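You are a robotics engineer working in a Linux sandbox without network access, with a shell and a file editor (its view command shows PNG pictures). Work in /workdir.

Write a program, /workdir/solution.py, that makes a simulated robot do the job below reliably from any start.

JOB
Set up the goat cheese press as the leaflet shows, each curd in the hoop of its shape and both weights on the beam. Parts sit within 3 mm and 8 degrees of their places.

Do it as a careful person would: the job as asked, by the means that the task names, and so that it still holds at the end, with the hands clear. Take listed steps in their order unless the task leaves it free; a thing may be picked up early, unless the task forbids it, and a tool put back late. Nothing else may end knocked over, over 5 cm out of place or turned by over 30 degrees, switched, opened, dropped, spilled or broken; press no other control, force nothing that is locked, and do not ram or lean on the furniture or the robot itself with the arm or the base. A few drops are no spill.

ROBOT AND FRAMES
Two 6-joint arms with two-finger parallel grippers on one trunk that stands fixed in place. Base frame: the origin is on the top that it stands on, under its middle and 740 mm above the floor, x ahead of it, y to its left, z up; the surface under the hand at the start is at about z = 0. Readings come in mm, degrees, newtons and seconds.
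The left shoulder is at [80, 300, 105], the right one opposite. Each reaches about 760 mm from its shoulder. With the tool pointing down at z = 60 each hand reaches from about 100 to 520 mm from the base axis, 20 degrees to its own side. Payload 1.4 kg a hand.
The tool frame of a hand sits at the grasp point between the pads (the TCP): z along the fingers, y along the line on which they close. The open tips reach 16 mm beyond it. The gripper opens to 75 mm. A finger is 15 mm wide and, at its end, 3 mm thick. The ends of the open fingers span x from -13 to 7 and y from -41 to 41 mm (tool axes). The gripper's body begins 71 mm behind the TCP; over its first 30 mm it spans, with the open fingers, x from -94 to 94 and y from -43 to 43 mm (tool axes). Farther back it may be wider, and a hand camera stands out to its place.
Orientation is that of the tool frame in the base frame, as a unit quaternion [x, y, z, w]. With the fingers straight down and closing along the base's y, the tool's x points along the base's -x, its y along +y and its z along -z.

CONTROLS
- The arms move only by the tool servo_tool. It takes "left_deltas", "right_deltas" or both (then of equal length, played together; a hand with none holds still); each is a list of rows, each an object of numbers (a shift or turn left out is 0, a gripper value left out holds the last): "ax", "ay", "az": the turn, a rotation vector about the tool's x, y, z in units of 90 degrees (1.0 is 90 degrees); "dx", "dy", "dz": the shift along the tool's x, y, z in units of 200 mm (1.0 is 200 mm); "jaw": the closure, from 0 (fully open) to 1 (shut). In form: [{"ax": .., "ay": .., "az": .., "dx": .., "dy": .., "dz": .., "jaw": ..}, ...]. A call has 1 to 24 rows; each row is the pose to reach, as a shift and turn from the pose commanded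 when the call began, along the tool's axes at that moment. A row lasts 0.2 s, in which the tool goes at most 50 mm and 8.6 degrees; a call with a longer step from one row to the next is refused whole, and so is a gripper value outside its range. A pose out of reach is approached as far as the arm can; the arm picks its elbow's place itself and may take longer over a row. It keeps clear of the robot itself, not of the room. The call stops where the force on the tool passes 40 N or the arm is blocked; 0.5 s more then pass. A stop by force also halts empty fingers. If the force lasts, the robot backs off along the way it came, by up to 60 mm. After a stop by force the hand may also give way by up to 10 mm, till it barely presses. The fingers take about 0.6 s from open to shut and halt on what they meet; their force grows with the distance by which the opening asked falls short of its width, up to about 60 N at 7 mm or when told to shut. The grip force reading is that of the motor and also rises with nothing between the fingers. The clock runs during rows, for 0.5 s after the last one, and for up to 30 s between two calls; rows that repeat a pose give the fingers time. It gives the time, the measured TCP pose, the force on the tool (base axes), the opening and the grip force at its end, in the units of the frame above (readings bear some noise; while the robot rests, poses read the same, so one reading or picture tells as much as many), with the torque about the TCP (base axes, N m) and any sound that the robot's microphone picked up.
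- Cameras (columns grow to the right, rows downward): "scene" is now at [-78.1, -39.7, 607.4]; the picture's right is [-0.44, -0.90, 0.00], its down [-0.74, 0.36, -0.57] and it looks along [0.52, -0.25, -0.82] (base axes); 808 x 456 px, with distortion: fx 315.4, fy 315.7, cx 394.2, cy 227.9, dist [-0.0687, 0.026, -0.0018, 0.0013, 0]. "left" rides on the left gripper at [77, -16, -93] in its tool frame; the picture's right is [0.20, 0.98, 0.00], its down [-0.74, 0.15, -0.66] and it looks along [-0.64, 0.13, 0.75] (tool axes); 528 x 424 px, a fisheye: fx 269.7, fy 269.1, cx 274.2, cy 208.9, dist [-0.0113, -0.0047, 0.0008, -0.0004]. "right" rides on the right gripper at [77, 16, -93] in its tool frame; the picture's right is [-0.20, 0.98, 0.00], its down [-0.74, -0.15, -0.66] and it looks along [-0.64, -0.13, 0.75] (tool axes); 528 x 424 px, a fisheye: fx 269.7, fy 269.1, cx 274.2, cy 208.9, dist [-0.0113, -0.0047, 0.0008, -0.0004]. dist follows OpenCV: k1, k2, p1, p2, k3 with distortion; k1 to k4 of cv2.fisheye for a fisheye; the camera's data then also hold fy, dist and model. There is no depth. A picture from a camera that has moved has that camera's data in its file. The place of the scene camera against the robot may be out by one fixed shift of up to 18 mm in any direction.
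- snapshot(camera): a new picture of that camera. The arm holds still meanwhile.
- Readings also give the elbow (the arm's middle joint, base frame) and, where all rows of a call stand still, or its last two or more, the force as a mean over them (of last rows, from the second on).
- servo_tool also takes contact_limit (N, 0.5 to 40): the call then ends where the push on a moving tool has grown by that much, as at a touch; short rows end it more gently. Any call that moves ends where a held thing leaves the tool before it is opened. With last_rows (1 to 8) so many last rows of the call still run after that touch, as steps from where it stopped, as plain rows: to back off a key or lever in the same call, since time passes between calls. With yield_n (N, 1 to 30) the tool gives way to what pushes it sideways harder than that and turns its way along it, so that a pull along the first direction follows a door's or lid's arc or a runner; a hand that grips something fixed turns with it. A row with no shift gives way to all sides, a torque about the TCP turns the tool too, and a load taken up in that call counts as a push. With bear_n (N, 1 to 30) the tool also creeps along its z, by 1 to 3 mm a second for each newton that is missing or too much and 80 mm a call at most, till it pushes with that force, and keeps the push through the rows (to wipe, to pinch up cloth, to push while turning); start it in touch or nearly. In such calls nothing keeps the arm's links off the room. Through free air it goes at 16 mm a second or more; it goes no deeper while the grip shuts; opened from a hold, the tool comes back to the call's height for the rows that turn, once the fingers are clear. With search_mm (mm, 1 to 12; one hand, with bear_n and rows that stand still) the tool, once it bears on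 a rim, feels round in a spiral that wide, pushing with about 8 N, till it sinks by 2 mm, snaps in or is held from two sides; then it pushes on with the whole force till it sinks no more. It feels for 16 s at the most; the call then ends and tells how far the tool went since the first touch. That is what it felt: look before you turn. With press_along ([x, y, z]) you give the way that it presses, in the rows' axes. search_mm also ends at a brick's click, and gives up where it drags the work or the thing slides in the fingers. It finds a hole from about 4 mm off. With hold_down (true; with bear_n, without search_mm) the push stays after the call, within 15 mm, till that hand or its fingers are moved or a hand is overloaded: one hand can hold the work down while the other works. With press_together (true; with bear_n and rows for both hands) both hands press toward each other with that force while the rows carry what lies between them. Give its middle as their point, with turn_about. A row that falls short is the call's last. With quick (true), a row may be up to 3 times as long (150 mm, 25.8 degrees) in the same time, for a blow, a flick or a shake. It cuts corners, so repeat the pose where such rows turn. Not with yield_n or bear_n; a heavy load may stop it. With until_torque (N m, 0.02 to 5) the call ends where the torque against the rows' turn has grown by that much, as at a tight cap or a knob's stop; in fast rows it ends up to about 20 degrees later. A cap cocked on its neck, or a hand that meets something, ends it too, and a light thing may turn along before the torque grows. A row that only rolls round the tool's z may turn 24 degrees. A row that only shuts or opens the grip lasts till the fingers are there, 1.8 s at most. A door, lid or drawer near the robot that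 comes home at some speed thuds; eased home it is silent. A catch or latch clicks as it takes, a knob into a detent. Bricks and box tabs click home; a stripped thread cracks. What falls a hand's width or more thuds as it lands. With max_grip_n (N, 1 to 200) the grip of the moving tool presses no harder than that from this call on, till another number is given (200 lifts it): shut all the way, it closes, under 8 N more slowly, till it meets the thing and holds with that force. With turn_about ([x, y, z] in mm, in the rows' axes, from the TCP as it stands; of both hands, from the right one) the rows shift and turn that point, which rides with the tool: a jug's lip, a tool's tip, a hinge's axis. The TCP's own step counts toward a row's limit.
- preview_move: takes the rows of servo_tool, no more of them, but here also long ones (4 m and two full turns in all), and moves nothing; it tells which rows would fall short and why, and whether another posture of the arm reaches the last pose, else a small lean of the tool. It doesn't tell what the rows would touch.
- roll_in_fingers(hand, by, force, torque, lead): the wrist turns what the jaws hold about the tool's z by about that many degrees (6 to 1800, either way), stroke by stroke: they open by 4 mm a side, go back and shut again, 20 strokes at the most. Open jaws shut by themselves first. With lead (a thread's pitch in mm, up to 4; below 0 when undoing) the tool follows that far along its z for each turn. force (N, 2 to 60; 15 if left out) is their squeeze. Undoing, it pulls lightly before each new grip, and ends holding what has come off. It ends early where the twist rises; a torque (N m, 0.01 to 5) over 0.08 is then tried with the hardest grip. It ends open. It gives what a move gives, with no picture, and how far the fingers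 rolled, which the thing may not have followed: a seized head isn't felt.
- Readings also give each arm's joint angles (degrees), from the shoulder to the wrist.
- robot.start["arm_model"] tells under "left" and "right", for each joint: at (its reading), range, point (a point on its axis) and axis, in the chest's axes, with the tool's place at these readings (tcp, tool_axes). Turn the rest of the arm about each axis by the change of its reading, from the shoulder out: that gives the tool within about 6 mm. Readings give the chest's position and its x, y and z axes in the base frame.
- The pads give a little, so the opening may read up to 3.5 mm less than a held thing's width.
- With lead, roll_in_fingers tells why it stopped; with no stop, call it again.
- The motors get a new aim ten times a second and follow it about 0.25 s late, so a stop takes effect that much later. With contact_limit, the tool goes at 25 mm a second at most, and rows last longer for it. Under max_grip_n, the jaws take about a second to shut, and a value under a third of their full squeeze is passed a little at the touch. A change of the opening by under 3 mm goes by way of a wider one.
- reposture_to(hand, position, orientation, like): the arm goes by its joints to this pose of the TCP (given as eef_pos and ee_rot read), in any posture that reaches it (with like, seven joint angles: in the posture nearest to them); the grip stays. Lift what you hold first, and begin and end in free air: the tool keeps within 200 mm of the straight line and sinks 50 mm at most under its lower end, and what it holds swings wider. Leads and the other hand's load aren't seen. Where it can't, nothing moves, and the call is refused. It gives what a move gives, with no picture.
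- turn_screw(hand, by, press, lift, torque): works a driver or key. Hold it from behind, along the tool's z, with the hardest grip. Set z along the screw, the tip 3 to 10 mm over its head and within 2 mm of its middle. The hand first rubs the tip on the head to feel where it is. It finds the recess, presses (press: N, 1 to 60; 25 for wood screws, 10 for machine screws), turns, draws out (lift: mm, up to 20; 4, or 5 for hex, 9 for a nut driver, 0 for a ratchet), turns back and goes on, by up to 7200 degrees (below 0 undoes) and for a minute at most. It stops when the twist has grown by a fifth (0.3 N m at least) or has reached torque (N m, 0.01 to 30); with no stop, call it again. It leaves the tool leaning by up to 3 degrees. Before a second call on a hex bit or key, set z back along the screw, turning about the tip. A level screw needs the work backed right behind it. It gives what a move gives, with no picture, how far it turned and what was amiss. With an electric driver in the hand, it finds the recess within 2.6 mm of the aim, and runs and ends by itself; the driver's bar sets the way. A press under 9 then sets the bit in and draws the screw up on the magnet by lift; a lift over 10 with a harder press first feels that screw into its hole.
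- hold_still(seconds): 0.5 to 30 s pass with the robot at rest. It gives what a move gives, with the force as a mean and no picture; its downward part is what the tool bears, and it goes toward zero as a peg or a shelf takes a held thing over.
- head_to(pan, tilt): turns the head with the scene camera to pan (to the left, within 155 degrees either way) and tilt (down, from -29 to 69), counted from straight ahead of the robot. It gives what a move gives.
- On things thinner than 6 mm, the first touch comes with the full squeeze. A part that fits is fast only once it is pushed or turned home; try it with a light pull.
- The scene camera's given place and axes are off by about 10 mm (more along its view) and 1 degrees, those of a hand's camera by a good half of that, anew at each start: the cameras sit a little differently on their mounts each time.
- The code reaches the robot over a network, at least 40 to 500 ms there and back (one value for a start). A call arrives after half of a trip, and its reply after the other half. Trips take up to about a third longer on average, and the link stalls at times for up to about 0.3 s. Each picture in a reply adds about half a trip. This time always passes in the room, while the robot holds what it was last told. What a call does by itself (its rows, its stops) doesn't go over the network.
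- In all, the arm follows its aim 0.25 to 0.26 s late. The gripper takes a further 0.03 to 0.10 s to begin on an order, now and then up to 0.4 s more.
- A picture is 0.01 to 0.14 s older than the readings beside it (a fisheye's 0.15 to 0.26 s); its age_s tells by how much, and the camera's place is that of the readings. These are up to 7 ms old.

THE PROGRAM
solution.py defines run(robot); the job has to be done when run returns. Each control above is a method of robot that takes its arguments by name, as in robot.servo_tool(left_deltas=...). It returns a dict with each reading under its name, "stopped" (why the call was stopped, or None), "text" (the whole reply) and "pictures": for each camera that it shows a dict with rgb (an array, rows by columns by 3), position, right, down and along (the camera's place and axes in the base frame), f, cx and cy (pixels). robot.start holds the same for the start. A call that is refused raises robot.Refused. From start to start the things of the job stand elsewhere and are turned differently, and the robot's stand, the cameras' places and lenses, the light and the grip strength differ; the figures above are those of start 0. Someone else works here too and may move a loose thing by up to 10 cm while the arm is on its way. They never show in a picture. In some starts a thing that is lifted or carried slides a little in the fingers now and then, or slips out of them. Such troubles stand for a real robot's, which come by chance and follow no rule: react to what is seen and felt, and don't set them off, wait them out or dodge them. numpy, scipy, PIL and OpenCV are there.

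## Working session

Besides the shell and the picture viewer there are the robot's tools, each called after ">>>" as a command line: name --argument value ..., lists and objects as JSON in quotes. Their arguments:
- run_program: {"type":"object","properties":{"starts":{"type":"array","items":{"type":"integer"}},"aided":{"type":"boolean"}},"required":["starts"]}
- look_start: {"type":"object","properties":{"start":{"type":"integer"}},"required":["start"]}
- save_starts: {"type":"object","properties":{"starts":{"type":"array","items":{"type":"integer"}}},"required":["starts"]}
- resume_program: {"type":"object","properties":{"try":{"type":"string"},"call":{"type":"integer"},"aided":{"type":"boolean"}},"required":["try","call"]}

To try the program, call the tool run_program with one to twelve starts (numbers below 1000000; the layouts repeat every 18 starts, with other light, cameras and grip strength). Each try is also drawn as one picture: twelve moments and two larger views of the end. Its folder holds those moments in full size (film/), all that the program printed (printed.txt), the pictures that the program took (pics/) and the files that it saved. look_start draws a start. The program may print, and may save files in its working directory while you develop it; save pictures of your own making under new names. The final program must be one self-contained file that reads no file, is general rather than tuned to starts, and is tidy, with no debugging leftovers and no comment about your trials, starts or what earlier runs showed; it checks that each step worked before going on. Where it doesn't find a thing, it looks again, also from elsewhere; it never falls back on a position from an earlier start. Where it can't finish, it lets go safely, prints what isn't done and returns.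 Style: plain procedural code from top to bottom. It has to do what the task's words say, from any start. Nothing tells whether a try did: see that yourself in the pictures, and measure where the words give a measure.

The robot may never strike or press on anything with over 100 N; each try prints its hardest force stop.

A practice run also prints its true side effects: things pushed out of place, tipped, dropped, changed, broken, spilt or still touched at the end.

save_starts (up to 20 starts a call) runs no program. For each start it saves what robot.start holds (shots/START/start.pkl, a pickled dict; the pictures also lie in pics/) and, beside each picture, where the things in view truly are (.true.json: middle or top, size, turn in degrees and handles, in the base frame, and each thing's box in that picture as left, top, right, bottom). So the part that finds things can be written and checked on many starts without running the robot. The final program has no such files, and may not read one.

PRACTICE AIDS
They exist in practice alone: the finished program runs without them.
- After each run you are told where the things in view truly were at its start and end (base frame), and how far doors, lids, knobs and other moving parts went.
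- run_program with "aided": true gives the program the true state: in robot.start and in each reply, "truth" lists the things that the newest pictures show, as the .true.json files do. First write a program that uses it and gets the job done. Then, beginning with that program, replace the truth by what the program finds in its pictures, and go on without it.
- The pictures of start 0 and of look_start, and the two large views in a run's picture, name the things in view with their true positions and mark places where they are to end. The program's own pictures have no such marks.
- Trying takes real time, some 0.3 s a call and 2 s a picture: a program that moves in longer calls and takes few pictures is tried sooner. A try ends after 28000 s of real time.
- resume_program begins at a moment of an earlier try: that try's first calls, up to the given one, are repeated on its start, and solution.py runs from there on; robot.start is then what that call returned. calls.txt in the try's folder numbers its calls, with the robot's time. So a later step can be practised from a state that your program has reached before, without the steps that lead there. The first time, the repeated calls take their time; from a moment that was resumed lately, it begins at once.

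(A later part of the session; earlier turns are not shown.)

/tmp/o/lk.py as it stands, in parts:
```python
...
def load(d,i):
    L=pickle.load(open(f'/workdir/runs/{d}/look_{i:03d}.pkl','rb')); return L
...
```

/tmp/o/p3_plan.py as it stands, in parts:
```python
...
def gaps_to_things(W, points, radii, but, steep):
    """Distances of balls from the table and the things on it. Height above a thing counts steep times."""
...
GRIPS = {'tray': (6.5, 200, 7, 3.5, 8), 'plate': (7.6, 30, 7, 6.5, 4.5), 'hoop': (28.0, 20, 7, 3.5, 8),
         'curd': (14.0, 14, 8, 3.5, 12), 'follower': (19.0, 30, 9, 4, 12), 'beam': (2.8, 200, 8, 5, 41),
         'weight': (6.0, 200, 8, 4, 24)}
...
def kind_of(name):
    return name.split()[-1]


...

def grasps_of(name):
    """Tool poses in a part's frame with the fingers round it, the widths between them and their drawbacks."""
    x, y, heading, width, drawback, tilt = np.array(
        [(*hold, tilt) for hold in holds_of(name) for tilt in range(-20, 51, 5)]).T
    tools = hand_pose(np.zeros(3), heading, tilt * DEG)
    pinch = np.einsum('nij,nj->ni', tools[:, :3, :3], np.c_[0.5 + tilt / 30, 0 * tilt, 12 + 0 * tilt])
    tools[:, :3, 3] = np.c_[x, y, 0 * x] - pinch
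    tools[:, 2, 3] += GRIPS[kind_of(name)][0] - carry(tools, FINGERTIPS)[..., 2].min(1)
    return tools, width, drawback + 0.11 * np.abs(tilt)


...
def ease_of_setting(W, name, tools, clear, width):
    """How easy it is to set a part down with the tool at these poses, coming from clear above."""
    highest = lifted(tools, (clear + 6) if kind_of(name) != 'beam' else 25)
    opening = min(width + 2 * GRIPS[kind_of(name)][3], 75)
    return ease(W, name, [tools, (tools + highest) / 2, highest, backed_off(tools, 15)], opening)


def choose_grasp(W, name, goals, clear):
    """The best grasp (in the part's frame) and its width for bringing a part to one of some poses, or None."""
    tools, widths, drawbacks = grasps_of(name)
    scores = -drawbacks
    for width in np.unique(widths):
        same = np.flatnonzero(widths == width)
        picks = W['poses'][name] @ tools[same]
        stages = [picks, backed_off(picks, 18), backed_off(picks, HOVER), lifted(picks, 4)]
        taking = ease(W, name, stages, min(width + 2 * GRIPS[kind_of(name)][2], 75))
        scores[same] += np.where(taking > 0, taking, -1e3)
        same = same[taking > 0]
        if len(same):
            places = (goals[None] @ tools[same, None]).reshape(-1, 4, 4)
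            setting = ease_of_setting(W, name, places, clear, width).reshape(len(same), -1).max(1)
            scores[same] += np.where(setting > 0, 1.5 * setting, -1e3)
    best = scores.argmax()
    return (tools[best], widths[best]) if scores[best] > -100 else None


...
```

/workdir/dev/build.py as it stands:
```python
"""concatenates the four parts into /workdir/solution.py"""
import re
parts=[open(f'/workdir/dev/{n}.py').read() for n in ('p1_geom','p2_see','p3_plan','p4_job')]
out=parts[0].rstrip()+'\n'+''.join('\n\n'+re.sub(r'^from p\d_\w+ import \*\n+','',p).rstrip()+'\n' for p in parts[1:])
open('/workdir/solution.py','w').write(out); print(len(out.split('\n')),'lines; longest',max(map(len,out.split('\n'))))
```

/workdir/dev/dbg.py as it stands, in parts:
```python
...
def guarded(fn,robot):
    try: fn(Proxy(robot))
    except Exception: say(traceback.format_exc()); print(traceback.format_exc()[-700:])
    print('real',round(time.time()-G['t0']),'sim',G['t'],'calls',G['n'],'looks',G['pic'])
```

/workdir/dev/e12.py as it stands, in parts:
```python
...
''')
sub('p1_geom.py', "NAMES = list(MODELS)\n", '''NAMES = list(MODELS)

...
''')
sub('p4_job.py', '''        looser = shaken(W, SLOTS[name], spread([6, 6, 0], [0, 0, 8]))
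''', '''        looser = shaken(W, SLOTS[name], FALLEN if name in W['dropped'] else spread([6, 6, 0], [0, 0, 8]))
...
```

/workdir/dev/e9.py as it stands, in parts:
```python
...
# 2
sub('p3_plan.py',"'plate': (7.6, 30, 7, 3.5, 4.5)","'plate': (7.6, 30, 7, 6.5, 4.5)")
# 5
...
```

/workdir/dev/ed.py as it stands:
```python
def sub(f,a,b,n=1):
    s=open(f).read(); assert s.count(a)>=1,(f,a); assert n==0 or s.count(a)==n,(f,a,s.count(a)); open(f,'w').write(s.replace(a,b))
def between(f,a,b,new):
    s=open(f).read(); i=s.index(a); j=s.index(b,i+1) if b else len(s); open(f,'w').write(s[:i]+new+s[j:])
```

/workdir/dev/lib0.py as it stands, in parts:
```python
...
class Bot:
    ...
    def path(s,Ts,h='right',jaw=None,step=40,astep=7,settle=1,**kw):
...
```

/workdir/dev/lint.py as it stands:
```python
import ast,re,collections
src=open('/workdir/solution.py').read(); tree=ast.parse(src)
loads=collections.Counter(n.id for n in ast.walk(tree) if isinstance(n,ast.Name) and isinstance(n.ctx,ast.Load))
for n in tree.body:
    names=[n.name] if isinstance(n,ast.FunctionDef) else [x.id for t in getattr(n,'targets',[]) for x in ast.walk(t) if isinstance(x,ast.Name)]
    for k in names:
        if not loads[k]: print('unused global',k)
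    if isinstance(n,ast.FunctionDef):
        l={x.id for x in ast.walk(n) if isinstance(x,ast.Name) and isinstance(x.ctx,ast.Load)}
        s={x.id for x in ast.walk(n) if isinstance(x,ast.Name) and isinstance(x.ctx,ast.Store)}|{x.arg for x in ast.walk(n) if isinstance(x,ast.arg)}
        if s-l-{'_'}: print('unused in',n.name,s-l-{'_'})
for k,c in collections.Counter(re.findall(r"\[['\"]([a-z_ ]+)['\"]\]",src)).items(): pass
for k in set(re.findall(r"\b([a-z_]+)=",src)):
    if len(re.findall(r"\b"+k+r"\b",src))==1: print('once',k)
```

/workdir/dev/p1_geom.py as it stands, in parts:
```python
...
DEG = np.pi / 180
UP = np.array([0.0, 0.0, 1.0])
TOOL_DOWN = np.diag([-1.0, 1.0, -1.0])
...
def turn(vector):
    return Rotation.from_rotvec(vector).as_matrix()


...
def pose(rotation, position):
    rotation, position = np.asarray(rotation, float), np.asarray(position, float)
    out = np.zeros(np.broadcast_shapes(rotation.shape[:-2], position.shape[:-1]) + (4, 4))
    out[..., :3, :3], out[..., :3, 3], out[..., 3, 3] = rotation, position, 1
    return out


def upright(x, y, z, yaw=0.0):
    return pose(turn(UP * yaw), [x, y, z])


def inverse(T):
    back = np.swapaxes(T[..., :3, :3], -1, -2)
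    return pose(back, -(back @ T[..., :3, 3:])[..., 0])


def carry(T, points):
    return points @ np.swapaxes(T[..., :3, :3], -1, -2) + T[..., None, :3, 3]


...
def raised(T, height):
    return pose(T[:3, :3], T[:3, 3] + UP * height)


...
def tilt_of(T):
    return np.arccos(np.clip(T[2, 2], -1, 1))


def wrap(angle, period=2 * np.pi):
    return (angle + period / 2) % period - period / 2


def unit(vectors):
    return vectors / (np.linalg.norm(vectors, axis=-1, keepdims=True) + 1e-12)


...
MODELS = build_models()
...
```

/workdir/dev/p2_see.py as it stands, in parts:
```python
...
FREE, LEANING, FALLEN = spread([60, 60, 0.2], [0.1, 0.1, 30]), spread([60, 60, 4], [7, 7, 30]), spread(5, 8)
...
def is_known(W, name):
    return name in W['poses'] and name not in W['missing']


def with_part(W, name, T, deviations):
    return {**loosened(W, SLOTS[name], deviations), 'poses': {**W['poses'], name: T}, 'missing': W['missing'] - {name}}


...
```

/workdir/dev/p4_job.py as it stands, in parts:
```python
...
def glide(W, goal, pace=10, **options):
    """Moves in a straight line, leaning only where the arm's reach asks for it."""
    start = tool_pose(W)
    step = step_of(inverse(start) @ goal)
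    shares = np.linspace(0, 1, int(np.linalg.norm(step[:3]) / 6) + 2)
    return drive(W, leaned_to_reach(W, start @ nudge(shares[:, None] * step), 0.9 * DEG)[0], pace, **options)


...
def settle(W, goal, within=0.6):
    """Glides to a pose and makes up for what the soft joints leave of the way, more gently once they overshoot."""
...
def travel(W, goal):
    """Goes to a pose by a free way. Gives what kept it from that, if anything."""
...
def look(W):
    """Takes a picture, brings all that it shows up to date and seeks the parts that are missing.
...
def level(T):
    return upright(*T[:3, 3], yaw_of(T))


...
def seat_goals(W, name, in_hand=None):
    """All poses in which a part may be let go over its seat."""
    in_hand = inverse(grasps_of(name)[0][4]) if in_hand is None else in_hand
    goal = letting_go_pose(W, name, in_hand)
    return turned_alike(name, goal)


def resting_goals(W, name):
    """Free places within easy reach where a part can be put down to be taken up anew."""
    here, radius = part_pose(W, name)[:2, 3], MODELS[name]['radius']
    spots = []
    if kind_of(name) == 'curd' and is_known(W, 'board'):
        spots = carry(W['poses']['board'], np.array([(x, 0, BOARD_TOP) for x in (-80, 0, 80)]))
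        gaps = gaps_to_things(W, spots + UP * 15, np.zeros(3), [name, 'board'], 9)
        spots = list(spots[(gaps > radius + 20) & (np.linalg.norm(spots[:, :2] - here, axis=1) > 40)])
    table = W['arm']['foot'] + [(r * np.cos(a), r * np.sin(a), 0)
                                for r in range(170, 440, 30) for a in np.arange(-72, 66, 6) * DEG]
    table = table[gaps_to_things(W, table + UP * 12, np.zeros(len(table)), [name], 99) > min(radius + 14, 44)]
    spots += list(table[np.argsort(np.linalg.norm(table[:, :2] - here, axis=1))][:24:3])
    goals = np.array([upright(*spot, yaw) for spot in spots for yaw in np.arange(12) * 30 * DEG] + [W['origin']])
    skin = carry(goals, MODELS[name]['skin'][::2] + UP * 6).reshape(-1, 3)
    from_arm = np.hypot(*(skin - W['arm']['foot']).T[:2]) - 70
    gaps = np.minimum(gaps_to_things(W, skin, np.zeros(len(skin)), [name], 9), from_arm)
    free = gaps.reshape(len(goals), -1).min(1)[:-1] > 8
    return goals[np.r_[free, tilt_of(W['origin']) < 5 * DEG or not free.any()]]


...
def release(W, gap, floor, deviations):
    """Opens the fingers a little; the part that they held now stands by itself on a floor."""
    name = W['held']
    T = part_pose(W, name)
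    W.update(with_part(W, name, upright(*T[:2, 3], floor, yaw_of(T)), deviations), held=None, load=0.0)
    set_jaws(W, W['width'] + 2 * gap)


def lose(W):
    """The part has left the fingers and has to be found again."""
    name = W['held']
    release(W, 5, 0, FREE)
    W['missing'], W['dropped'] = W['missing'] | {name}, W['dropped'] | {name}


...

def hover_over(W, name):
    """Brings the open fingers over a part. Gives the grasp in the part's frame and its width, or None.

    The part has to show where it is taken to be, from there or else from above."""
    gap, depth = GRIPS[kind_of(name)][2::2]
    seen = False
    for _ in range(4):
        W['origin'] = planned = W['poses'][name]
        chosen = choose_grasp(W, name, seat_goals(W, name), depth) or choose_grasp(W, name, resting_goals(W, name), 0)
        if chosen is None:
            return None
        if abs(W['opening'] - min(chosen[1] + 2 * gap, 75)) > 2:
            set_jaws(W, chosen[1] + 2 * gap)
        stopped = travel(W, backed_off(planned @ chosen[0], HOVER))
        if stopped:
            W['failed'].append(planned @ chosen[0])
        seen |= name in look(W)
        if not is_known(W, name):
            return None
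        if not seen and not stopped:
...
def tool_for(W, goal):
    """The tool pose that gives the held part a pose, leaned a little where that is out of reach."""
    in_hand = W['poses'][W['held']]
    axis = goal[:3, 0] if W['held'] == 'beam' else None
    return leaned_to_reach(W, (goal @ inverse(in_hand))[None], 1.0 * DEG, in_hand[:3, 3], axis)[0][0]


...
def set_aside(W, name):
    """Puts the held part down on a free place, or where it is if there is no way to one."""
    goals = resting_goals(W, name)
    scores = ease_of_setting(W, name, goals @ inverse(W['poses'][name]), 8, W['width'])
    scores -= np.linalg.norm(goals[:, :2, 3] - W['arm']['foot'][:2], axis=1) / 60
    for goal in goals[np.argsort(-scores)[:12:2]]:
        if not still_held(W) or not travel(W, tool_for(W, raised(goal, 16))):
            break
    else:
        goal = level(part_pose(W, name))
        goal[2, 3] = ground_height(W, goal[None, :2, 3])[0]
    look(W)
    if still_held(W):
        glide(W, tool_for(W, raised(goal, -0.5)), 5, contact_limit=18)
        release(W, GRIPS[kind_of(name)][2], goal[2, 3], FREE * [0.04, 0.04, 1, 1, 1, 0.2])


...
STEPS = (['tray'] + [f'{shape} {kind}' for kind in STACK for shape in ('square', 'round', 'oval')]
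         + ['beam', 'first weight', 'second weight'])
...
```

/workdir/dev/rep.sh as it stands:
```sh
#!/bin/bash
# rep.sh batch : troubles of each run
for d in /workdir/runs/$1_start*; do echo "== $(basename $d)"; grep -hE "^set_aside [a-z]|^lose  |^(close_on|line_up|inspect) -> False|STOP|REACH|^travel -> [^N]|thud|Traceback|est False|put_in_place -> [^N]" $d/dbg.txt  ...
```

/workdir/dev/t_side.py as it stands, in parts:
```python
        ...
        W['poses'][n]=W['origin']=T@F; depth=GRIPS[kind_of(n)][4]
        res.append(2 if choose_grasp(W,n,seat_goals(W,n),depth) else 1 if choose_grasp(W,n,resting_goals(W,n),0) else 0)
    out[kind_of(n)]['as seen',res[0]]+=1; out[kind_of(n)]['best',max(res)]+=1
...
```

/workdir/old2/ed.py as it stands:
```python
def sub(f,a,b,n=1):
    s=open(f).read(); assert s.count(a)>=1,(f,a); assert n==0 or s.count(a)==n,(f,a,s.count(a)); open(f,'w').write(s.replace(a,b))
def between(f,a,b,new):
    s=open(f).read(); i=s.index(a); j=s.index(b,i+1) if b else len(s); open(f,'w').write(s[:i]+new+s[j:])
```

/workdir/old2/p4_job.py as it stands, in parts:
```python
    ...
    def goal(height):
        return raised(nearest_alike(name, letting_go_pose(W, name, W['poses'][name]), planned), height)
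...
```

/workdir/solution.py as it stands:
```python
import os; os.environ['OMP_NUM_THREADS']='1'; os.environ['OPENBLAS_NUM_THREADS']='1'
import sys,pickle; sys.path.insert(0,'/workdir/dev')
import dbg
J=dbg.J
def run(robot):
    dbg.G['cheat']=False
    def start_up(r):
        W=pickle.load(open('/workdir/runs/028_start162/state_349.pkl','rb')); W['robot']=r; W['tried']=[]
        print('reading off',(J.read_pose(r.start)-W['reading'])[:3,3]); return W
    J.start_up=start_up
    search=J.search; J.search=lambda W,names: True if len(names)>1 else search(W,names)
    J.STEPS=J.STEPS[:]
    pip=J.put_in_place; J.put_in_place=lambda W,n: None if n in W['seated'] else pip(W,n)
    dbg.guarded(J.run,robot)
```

```bash
cd /workdir/runs/029_start162; cat printed.txt; grep -v "^  #" dbg.txt | head -40 | cut -c1-190; cd /workdir/dev; bash rep.sh 029
```

```text
reading off [-0.15849943  0.32976906 -0.37444283]
real 1483 sim 1185.3 calls 216 looks 57
put_in_place oval curd (call 0, real 751s)
travel  (call 0, real 751s)
travel -> None
 L1 bea97/1 boa100/1 of92/1 new oc  play [0.0 0.2 0.1] tool [278.2 -544.5 203.9]
travel  (call 2, real 762s)
travel -> None
 L2 bea92/2 boa100/0 of80/2 new oc  play [0.1 -0.7 0.3] tool [369.1 -624.0 101.5]
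pick_up oval curd (call 4, real 772s)
travel  (call 5, real 774s)
travel -> None
 L3 bea99/2 of95/3 oc86/0 boa100/1 sw98/1 bas81/1   play [-0.9 0.3 0.2] tool [351.2 -613.8 73.1]
close_on oval curd (call 7, real 780s)
 L4 bea97/3 of91/2 oc88/1 boa100/1 sw98/1   play [0.3 -0.8 -0.2] tool [356.5 -612.7 43.0]
close_on -> True
 L5 bea95/3 of93/4 oc85/0 boa100/1 sw96/1 bas79/1   play [-1.1 0.4 0.2] tool [357.1 -611.1 49.8]
    oc vs seat [30.4 -320.4 -21.7] [25.9 21.5] inhand [15.2 0.1 27.6]  | truth z [10.0, 56.0] tilt 25 err [-43.4 -8.5 0.3 -0.4]
pick_up -> True
set_in_seat oval curd (call 16, real 794s)
travel  (call 16, real 794s)
travel -> None
line_up oval curd (call 18, real 811s)
 L6 bas90/2 sh90/1 tra82/1 rh93/0 oh73/2 oc78/0 of99/1 lea!66/21 boa100/0 bea100/0   play [-0.8 -0.4 0.5] tool [309.7 -290.4 126.1]
    oc vs seat [-3.2 -1.5 54.1] [0.6 0.5] inhand [15.1 0.1 27.8] [-0.4 0.2 -0.4] | truth z [95.0, 125.0] tilt 0 err [-0.3 0.2 0.6 -0.4]
 L7 sh90/2 rh91/2 tra82/1 bas88/1 oc82/0 of99/2 oh71/1 lea69/20 boa100/1 bea98/2   play [-0.2 0.5 0.2] tool [313.4 -288.1 118.2]
    oc vs seat [1.0 0.5 46.2] [0.3 -0.6] inhand [15.1 0.2 27.8] [-0.1 0.1 -0.1] | truth z [87.0, 117.0] tilt 0 err [-0.3 -0.7 0.7 -0.5]
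 L8 tra77/4 sh90/1 bas86/1 rh93/0 oc83/0 of99/1 oh69/1 lea70/17 boa100/1 bea100/2   play [-0.2 -0.7 0.0] tool [312.2 -289.1 118.2]
    oc vs seat [-0.3 -0.5 46.2] [0.3 -0.4] inhand [15.1 0.2 27.8] [0.1 0.1 0.1] | truth z [87.0, 117.0] tilt 0 err [-0.5 -0.7 0.7 -1.2]
line_up -> True
 L9 tra80/1 bas81/1 sh94/1 rh84/4 of100/1 oh76/0 oc81/0 lea!58/6 boa100/0   play [-0.6 0.5 0.1] tool [312.5 -289.1 102.0]
    oc vs seat [-0.1 -0.3 30.0] [0.4 -0.3] inhand [15.0 0.2 27.9] [0.1 0.1 0.1] | truth z [71.0, 101.0] tilt 0 err [-0.2 -0.5 0.5 -1.1]
set_in_seat -> True
inspect oval curd (call 33, real 846s)
travel  (call 33, real 846s)
travel -> None
 L10 tra72/1 bea98/1 bas92/0 rh93/1 sh94/1 oh87/0 sw89/1 boa100/0 of100/1 oc100/0 rc100/0 sc100/1 lea!39/3   play [-0.0 0.5 -0.2] tool [345.7 -300.6 132.7]
    oc vs seat [-0.3 -0.2 -0.1] [0.1 0.4] | truth z [41.0, 71.0] tilt 0 err [0.5 -0.5 0.4 -0.5]
SEATED? oval curd est True [0.4 -0.1 0.1 0.4] true True [0.1 -0.9 0.0 0.0 1.0]
inspect -> True
put_in_place -> None
put_in_place square follower (call 35, real 850s)
== 029_start162
  #182 t1123 15r 57.4mm   -> [314.8 -236.5 197.6]  op 62.6 0.1  REACH: row 7 (row 7: joint 4 at its end (1 is at the shoulder); short by 7.0 mm and 6.
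  #183 t1124 10r 33.3mm   -> [315.8 -236.4 196.9]  op 62.6 0.1  REACH: row 1 (row 1: joint 4 at its end (1 is at the shoulder); short by 3.0 mm and 2.
travel -> fell short
  #213 t1179 10r 48.7mm   -> [312.7 -336.0 192.1]  op 62.4 0.1  REACH: row 3 (row 3: joint 4 at its end (1 is at the shoulder); short by 8.0 mm and 5.
  #214 t1180 9r 41.0mm   -> [312.4 -336.5 191.2]  op 62.4 0.0  REACH: row 1 (row 1: joint 4 at its end (1 is at the shoulder); short by 4.0 mm and 3.0
travel -> fell short
```

View /workdir/runs/029_start162/film.png

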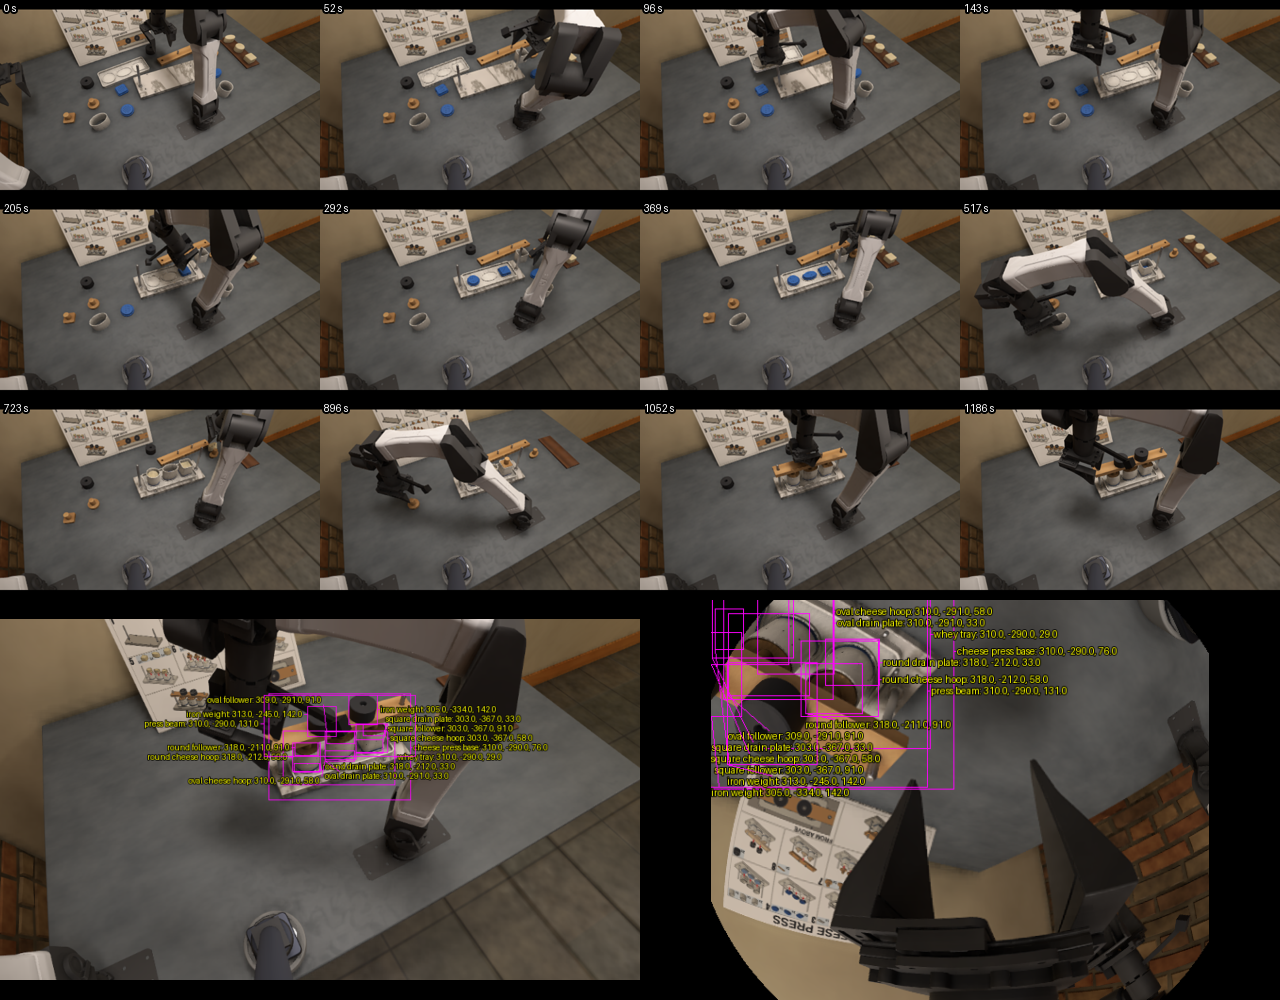

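```bash
cd /workdir/dev; export OMP_NUM_THREADS=1; python3 build.py; python3 lint.py | grep -v once; cp ../solution.py ../old3/solution_029.py; mkdir -p ../old3/src029; cp p?_*.py ../old3/src029/; cp ../old3/solution_024.py ../solution.py
```

```text
1983 lines; longest 120
unused global run
```

```bash
cd /workdir/dev; export OMP_NUM_THREADS=1; cat > e13.py <<'EOF'
from ed import *
sub('p1_geom.py','''def wrap(angle,''','''def on_its_side(T):
    return tilt_of(T) > 45 * DEG


def wrap(angle,''')
sub('p3_plan.py','def grasps_of(name):','def grasps_of(name, flattest=50):')
sub('p3_plan.py','for tilt in range(-20, 51, 5)]','for tilt in range(-20, flattest + 1, 5)]')
sub('p3_plan.py','def choose_grasp(W, name, goals, clear):','def choose_grasp(W, name, goals, clear, flattest=50):')
sub('p3_plan.py','tools, widths, drawbacks = grasps_of(name)','tools, widths, drawbacks = grasps_of(name, flattest)')
sub('p4_job.py','''    """Free places within easy reach where a part can be put down to be taken up anew."""
''','''    """Free places within easy reach where a part can be put down to be taken up anew.

    One that lay on its side is turned only so far that it settles on its foot."""
''')
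sub('p4_job.py','''    goals = np.array([upright(*spot, yaw) for spot in spots for yaw in np.arange(12) * 30 * DEG] + [W['origin']])
''','''    lean = pose(turn(unit(np.cross(W['origin'][2, :3], UP)) * 32 * DEG * on_its_side(W['origin'])), np.zeros(3))
    lean = raised(lean, -min(carry(lean, MODELS[name]['skin'])[:, 2].min(), 0))
    goals = np.array([upright(*spot, yaw) @ lean for spot in spots for yaw in np.arange(12) * 30 * DEG] + [W['origin']])
''')
sub('p4_job.py','''def hover_over(W, name):
''','''def grasp_for(W, name):
    """The grasp and its width by which a part gets to its seat, or else to a better place, or None."""
    W['origin'] = W['poses'][name]
    return (choose_grasp(W, name, seat_goals(W, name), GRIPS[kind_of(name)][4])
            or choose_grasp(W, name, resting_goals(W, name), 0, 85 if on_its_side(W['origin']) else 50))


def hover_over(W, name):
''')
sub('p4_job.py','''    gap, depth = GRIPS[kind_of(name)][2::2]
    seen = False
    for _ in range(4):
        W['origin'] = planned = W['poses'][name]
        chosen = choose_grasp(W, name, seat_goals(W, name), depth) or choose_grasp(W, name, resting_goals(W, name), 0)
        if chosen is None:
            return None
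''','''    gap, seen = GRIPS[kind_of(name)][2], False
    for _ in range(4):
        chosen = grasp_for(W, name)
        if chosen is None and on_its_side(W['origin']) and kind_of(name) in ('hoop', 'curd', 'weight'):
            # These stand as well on their other end.
            upended = W['origin'] @ pose(TOOL_DOWN, UP * MODELS[name]['height'])
            W.update(with_part(W, name, upended, FALLEN / 3))
            chosen = grasp_for(W, name)
        if chosen is None:
            return None
        planned = W['origin']
''')
sub('p4_job.py','''        release(W, GRIPS[kind_of(name)][2], goal[2, 3], FREE * [0.04, 0.04, 1, 1, 1, 0.2])
''','''        if tilt_of(goal) > 5 * DEG:
            lose(W)
        else:
            release(W, GRIPS[kind_of(name)][2], goal[2, 3], FREE * [0.04, 0.04, 1, 1, 1, 0.2])
''')
EOF
python3 e13.py
python3 - <<'EOF'
from ed import *
sub('t_side.py',"res.append(2 if choose_grasp(W,n,seat_goals(W,n),depth) else 1 if choose_grasp(W,n,resting_goals(W,n),0) else 0)","res.append(2 if choose_grasp(W,n,seat_goals(W,n),depth) else 1 if grasp_for(W,n) else 0)")
EOF
time python3 t_side.py 150
```

```text
curd [(('as seen', 0), 21), (('as seen', 1), 51), (('as seen', 2), 14), (('best', 0), 5), (('best', 1), 57), (('best', 2), 24)]
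weight [(('as seen', 0), 8), (('as seen', 1), 10), (('as seen', 2), 7), (('best', 0), 3), (('best', 1), 10), (('best', 2), 12)]
hoop [(('as seen', 0), 8), (('as seen', 1), 27), (('as seen', 2), 4), (('best', 0), 1), (('best', 1), 28), (('best', 2), 10)]
real	1m1.788s
user	1m0.352s
sys	0m1.101s
```

```bash
cd /workdir/dev; export OMP_NUM_THREADS=1; python3 - <<'EOF'
from ed import *
sub('p4_job.py',"pose(TOOL_DOWN, UP * MODELS[name]['height'])","pose(turn([0, np.pi, 0]), UP * MODELS[name]['height'])")
EOF
cat > lay.py <<'EOF'
"""practice only: puts chosen parts down leaning or on their side, so that the recovery can be tried"""
import p4_job as J
from p4_job import *
def goals_for(W,name,how,rng):
    m=MODELS[name]
    if how=='side':
        W['origin']=W['poses'][name]
        g=resting_goals(W,name)[:-1]; g=g[g[:,2,3]<1]
        side=pose(turn([np.pi/2,0,0]),np.zeros(3)); sk=carry(side,m['skin']); side=pose(side[:3,:3],np.r_[-sk.mean(0)[:2],-sk[:,2].min()])
        g=g@side; pts=carry(g,m['skin']+0)+UP*6
        ok=gaps_to_things(W,pts.reshape(-1,3),np.zeros(pts.size//3),[name],9).reshape(len(g),-1).min(1)>10
        g=g[ok]; return g[rng.permutation(len(g))[:14]]
    out=[]
    for holder,half,xs,z in (('beam',24,(-100,100,0),16),('base',59.6,(-40,0,40),22)):
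        if holder in W['seated'] or not is_known(W,holder) or (holder=='base' and kind_of(name)!='plate' and 0): continue
        if holder=='base': continue
        for x in xs:
            for s in (1,-1):
                for yaw in np.arange(6)*30*DEG: out.append(level(W['poses'][holder])@upright(x,s*(half+7),z,yaw))
    if not out: return np.zeros((0,4,4))
    g=np.array(out); low=g.copy(); low[:,2,3]=4; pts=carry(low,m['skin']*[1.35,1.35,1])
    ok=gaps_to_things(W,pts.reshape(-1,3),np.zeros(pts.size//3),[name,'beam'],9).reshape(len(g),-1).min(1)>3
    g=g[ok]; return g[rng.permutation(len(g))[:24]]
def install(tests,rng,say):
    gf,sis=J.grasp_for,J.set_in_seat; S={}
    def grasp_for(W,name):
        if name in tests:
            if name not in S: S[name]=goals_for(W,name,tests[name],rng)
            W['origin']=W['poses'][name]
            c=choose_grasp(W,name,S[name],0) if len(S[name]) else None
            if c: return c
            say('NO LAY',name,tests.pop(name))
        c=gf(W,name)
        if name in W['dropped']: say('GRASP',name,'tilt',round(tilt_of(W['poses'][name])/DEG),None if c is None else round(float(np.arccos(-c[0][2,2])/DEG)))
        return c
    def set_in_seat(W,name):
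        if name not in tests: return sis(W,name)
        how=tests.pop(name); g=S[name]
        sc=ease_of_setting(W,name,g@inverse(W['poses'][name]),8,W['width']); goal=g[sc.argmax()]
        if sc.max()<0 or J.travel(W,tool_for(W,raised(goal,16))): say('NO LAY',name,how,'way'); return False
        J.look(W); settle(W,tool_for(W,raised(goal,10)),1.5); glide(W,tool_for(W,raised(goal,0)),5,contact_limit=18)
        say('LAID',name,how); print('laid',name,how); J.lose(W); return False
    J.grasp_for,J.set_in_seat=grasp_for,set_in_seat
EOF
cat > stub_lay.py <<'EOF'
import os; os.environ['OMP_NUM_THREADS']='1'; os.environ['OPENBLAS_NUM_THREADS']='1'
import sys; sys.path.insert(0,'/workdir/dev')
import numpy as np, dbg, lay
J=dbg.J
def run(robot):
    dbg.G['cheat']=False
    rng=np.random.default_rng(int(robot.start['pictures']['right']['rgb'].astype(int).sum()))
    sh=lambda: list(rng.permutation(['round','oval','square']))
    a,b=sh(),sh(); tests={f'{a[0]} hoop':rng.choice(['side','side','lean']),f'{b[0]} curd':'side',f'{b[1]} curd':'lean'}
    k=rng.integers(3)
    if k==0: tests[f'{a[1]} plate']='lean'
    if k==1: tests[f'{a[1]} follower']='lean'
    if k==2: tests['first weight']='side'
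    J.STEPS=J.STEPS[:max(J.STEPS.index(n) for n in tests)+1]; J.TRIES=6
    lay.install(tests,rng,dbg.say)
    dbg.guarded(J.run,robot)
EOF
python3 - <<'EOF'
import glob,pickle,re,time,lay
from lay import *
rng=np.random.default_rng(0)
for d in sorted(glob.glob('../runs/027_start*'))[:6]:
    fs=sorted(glob.glob(d+'/state_*.pkl'),key=lambda s:int(re.findall(r'(\d+)\.pkl',s)[0])); o=[]
    for i in (2,4,6,7,8,9,11,14):
        W=pickle.load(open(fs[i],'rb')); n=[s for s in STEPS if s not in W['seated']][0]
        for how in ('side','lean'):
            if how=='side' and kind_of(n) in('plate','follower') or how=='lean' and kind_of(n)=='weight': continue
            g=goals_for(W,n,how,rng); o.append(f"{n[0]}{kind_of(n)[0]}-{how[0]}{len(g)}{'+' if len(g) and choose_grasp(W,n,g,0) else '!'}")
    print(*o)
EOF
```

```text
rp-l24+ sh-s14! sh-l24+ oh-s14! oh-l24+ sc-s14! sc-l24+ rc-s14+ rc-l24+ oc-s14! oc-l24+ rf-l24+ fw-s14!
rp-l24+ sh-s14! sh-l24+ oh-s14! oh-l24+ sc-s14! sc-l24+ rc-s14+ rc-l24+ oc-s14! oc-l24+ rf-l24+ fw-s14+
rp-l24+ sh-s14! sh-l24+ oh-s14+ oh-l24+ sc-s14! sc-l24+ rc-s14+ rc-l24+ oc-s14! oc-l24+ rf-l24+ fw-s14!
rp-l24+ sh-s14! sh-l24+ oh-s14+ oh-l24+ sc-s14! sc-l24+ rc-s14+ rc-l24+ oc-s14! oc-l24+ rf-l24+ fw-s14+
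rp-l24+ sh-s14! sh-l24+ oh-s14! oh-l24+ sc-s14! sc-l24+ rc-s14+ rc-l24+ oc-s14! oc-l24+ rf-l24+ fw-s14!
rp-l24+ sh-s14! sh-l24+ oh-s14! oh-l24+ sc-s14! sc-l24+ rc-s14+ rc-l24+ oc-s14! oc-l24+ rf-l24+ fw-s14!
```

```bash
cd /workdir/dev; export OMP_NUM_THREADS=1; sed -i 's/turn(\[np.pi\/2,0,0\])/turn([72*DEG,0,0])/; s/\[:14\]\]/[:48]]/' lay.py; time python3 - <<'EOF'
import glob,pickle,re,time,lay
from lay import *
rng=np.random.default_rng(0)
for d in sorted(glob.glob('../runs/027_start*'))[:8]:
    fs=sorted(glob.glob(d+'/state_*.pkl'),key=lambda s:int(re.findall(r'(\d+)\.pkl',s)[0])); o=[]
    for i in (4,5,6,7,8,9,14):
        W=pickle.load(open(fs[i],'rb')); n=[s for s in STEPS if s not in W['seated']][0]
        for how in ('side',):
            g=goals_for(W,n,how,rng); o.append(f"{n[0]}{kind_of(n)[0]}-{how[0]}{len(g)}{'+' if len(g) and choose_grasp(W,n,g,0) else '!'}")
    print(*o)
EOF
```

```text
sh-s48+ rh-s48+ oh-s48+ sc-s48! rc-s48+ oc-s48! fw-s48!
sh-s48+ rh-s48+ oh-s48+ sc-s48+ rc-s48+ oc-s32! fw-s48+
sh-s48+ rh-s48+ oh-s48+ sc-s48! rc-s48+ oc-s48! fw-s48!
sh-s48+ rh-s48+ oh-s48+ sc-s48! rc-s48+ oc-s48! fw-s48+
sh-s48+ rh-s48+ oh-s48+ sc-s48! rc-s48+ oc-s48! fw-s48!
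sh-s48+ rh-s48+ oh-s48+ sc-s48! rc-s48+ oc-s48! fw-s48!
sh-s48+ rh-s48+ oh-s48+ sc-s48! rc-s48+ oc-s48! fw-s48!
sh-s48+ rh-s48+ oh-s48+ sc-s48! rc-s48+ oc-s48! fw-s48+
real	0m25.861s
user	0m24.858s
sys	0m0.992s
```

```bash
cd /workdir/dev; export OMP_NUM_THREADS=1; python3 - <<'EOF'
from ed import *
sub('lay.py',"""            if c: return c
""","""            S['aside']=False
            if c: return c
            if W['tried'].count(name)==1 and tests[name]=='side':
                S['aside']=True; del S[name]
                return choose_grasp(W,name,resting_goals(W,name)[:-1],0)
""")
sub('lay.py',"""        how=tests.pop(name); g=S[name]
""","""        if S['aside']: W['origin']=upright(900,900,0); return False
        how=tests.pop(name); g=S[name]
""")
sub('stub_lay.py',"J.TRIES=6","J.TRIES=7")
EOF
python3 -c "import lay, py_compile; py_compile.compile('stub_lay.py')"; cp stub_lay.py ../solution.py
```

```text
(no output)
```

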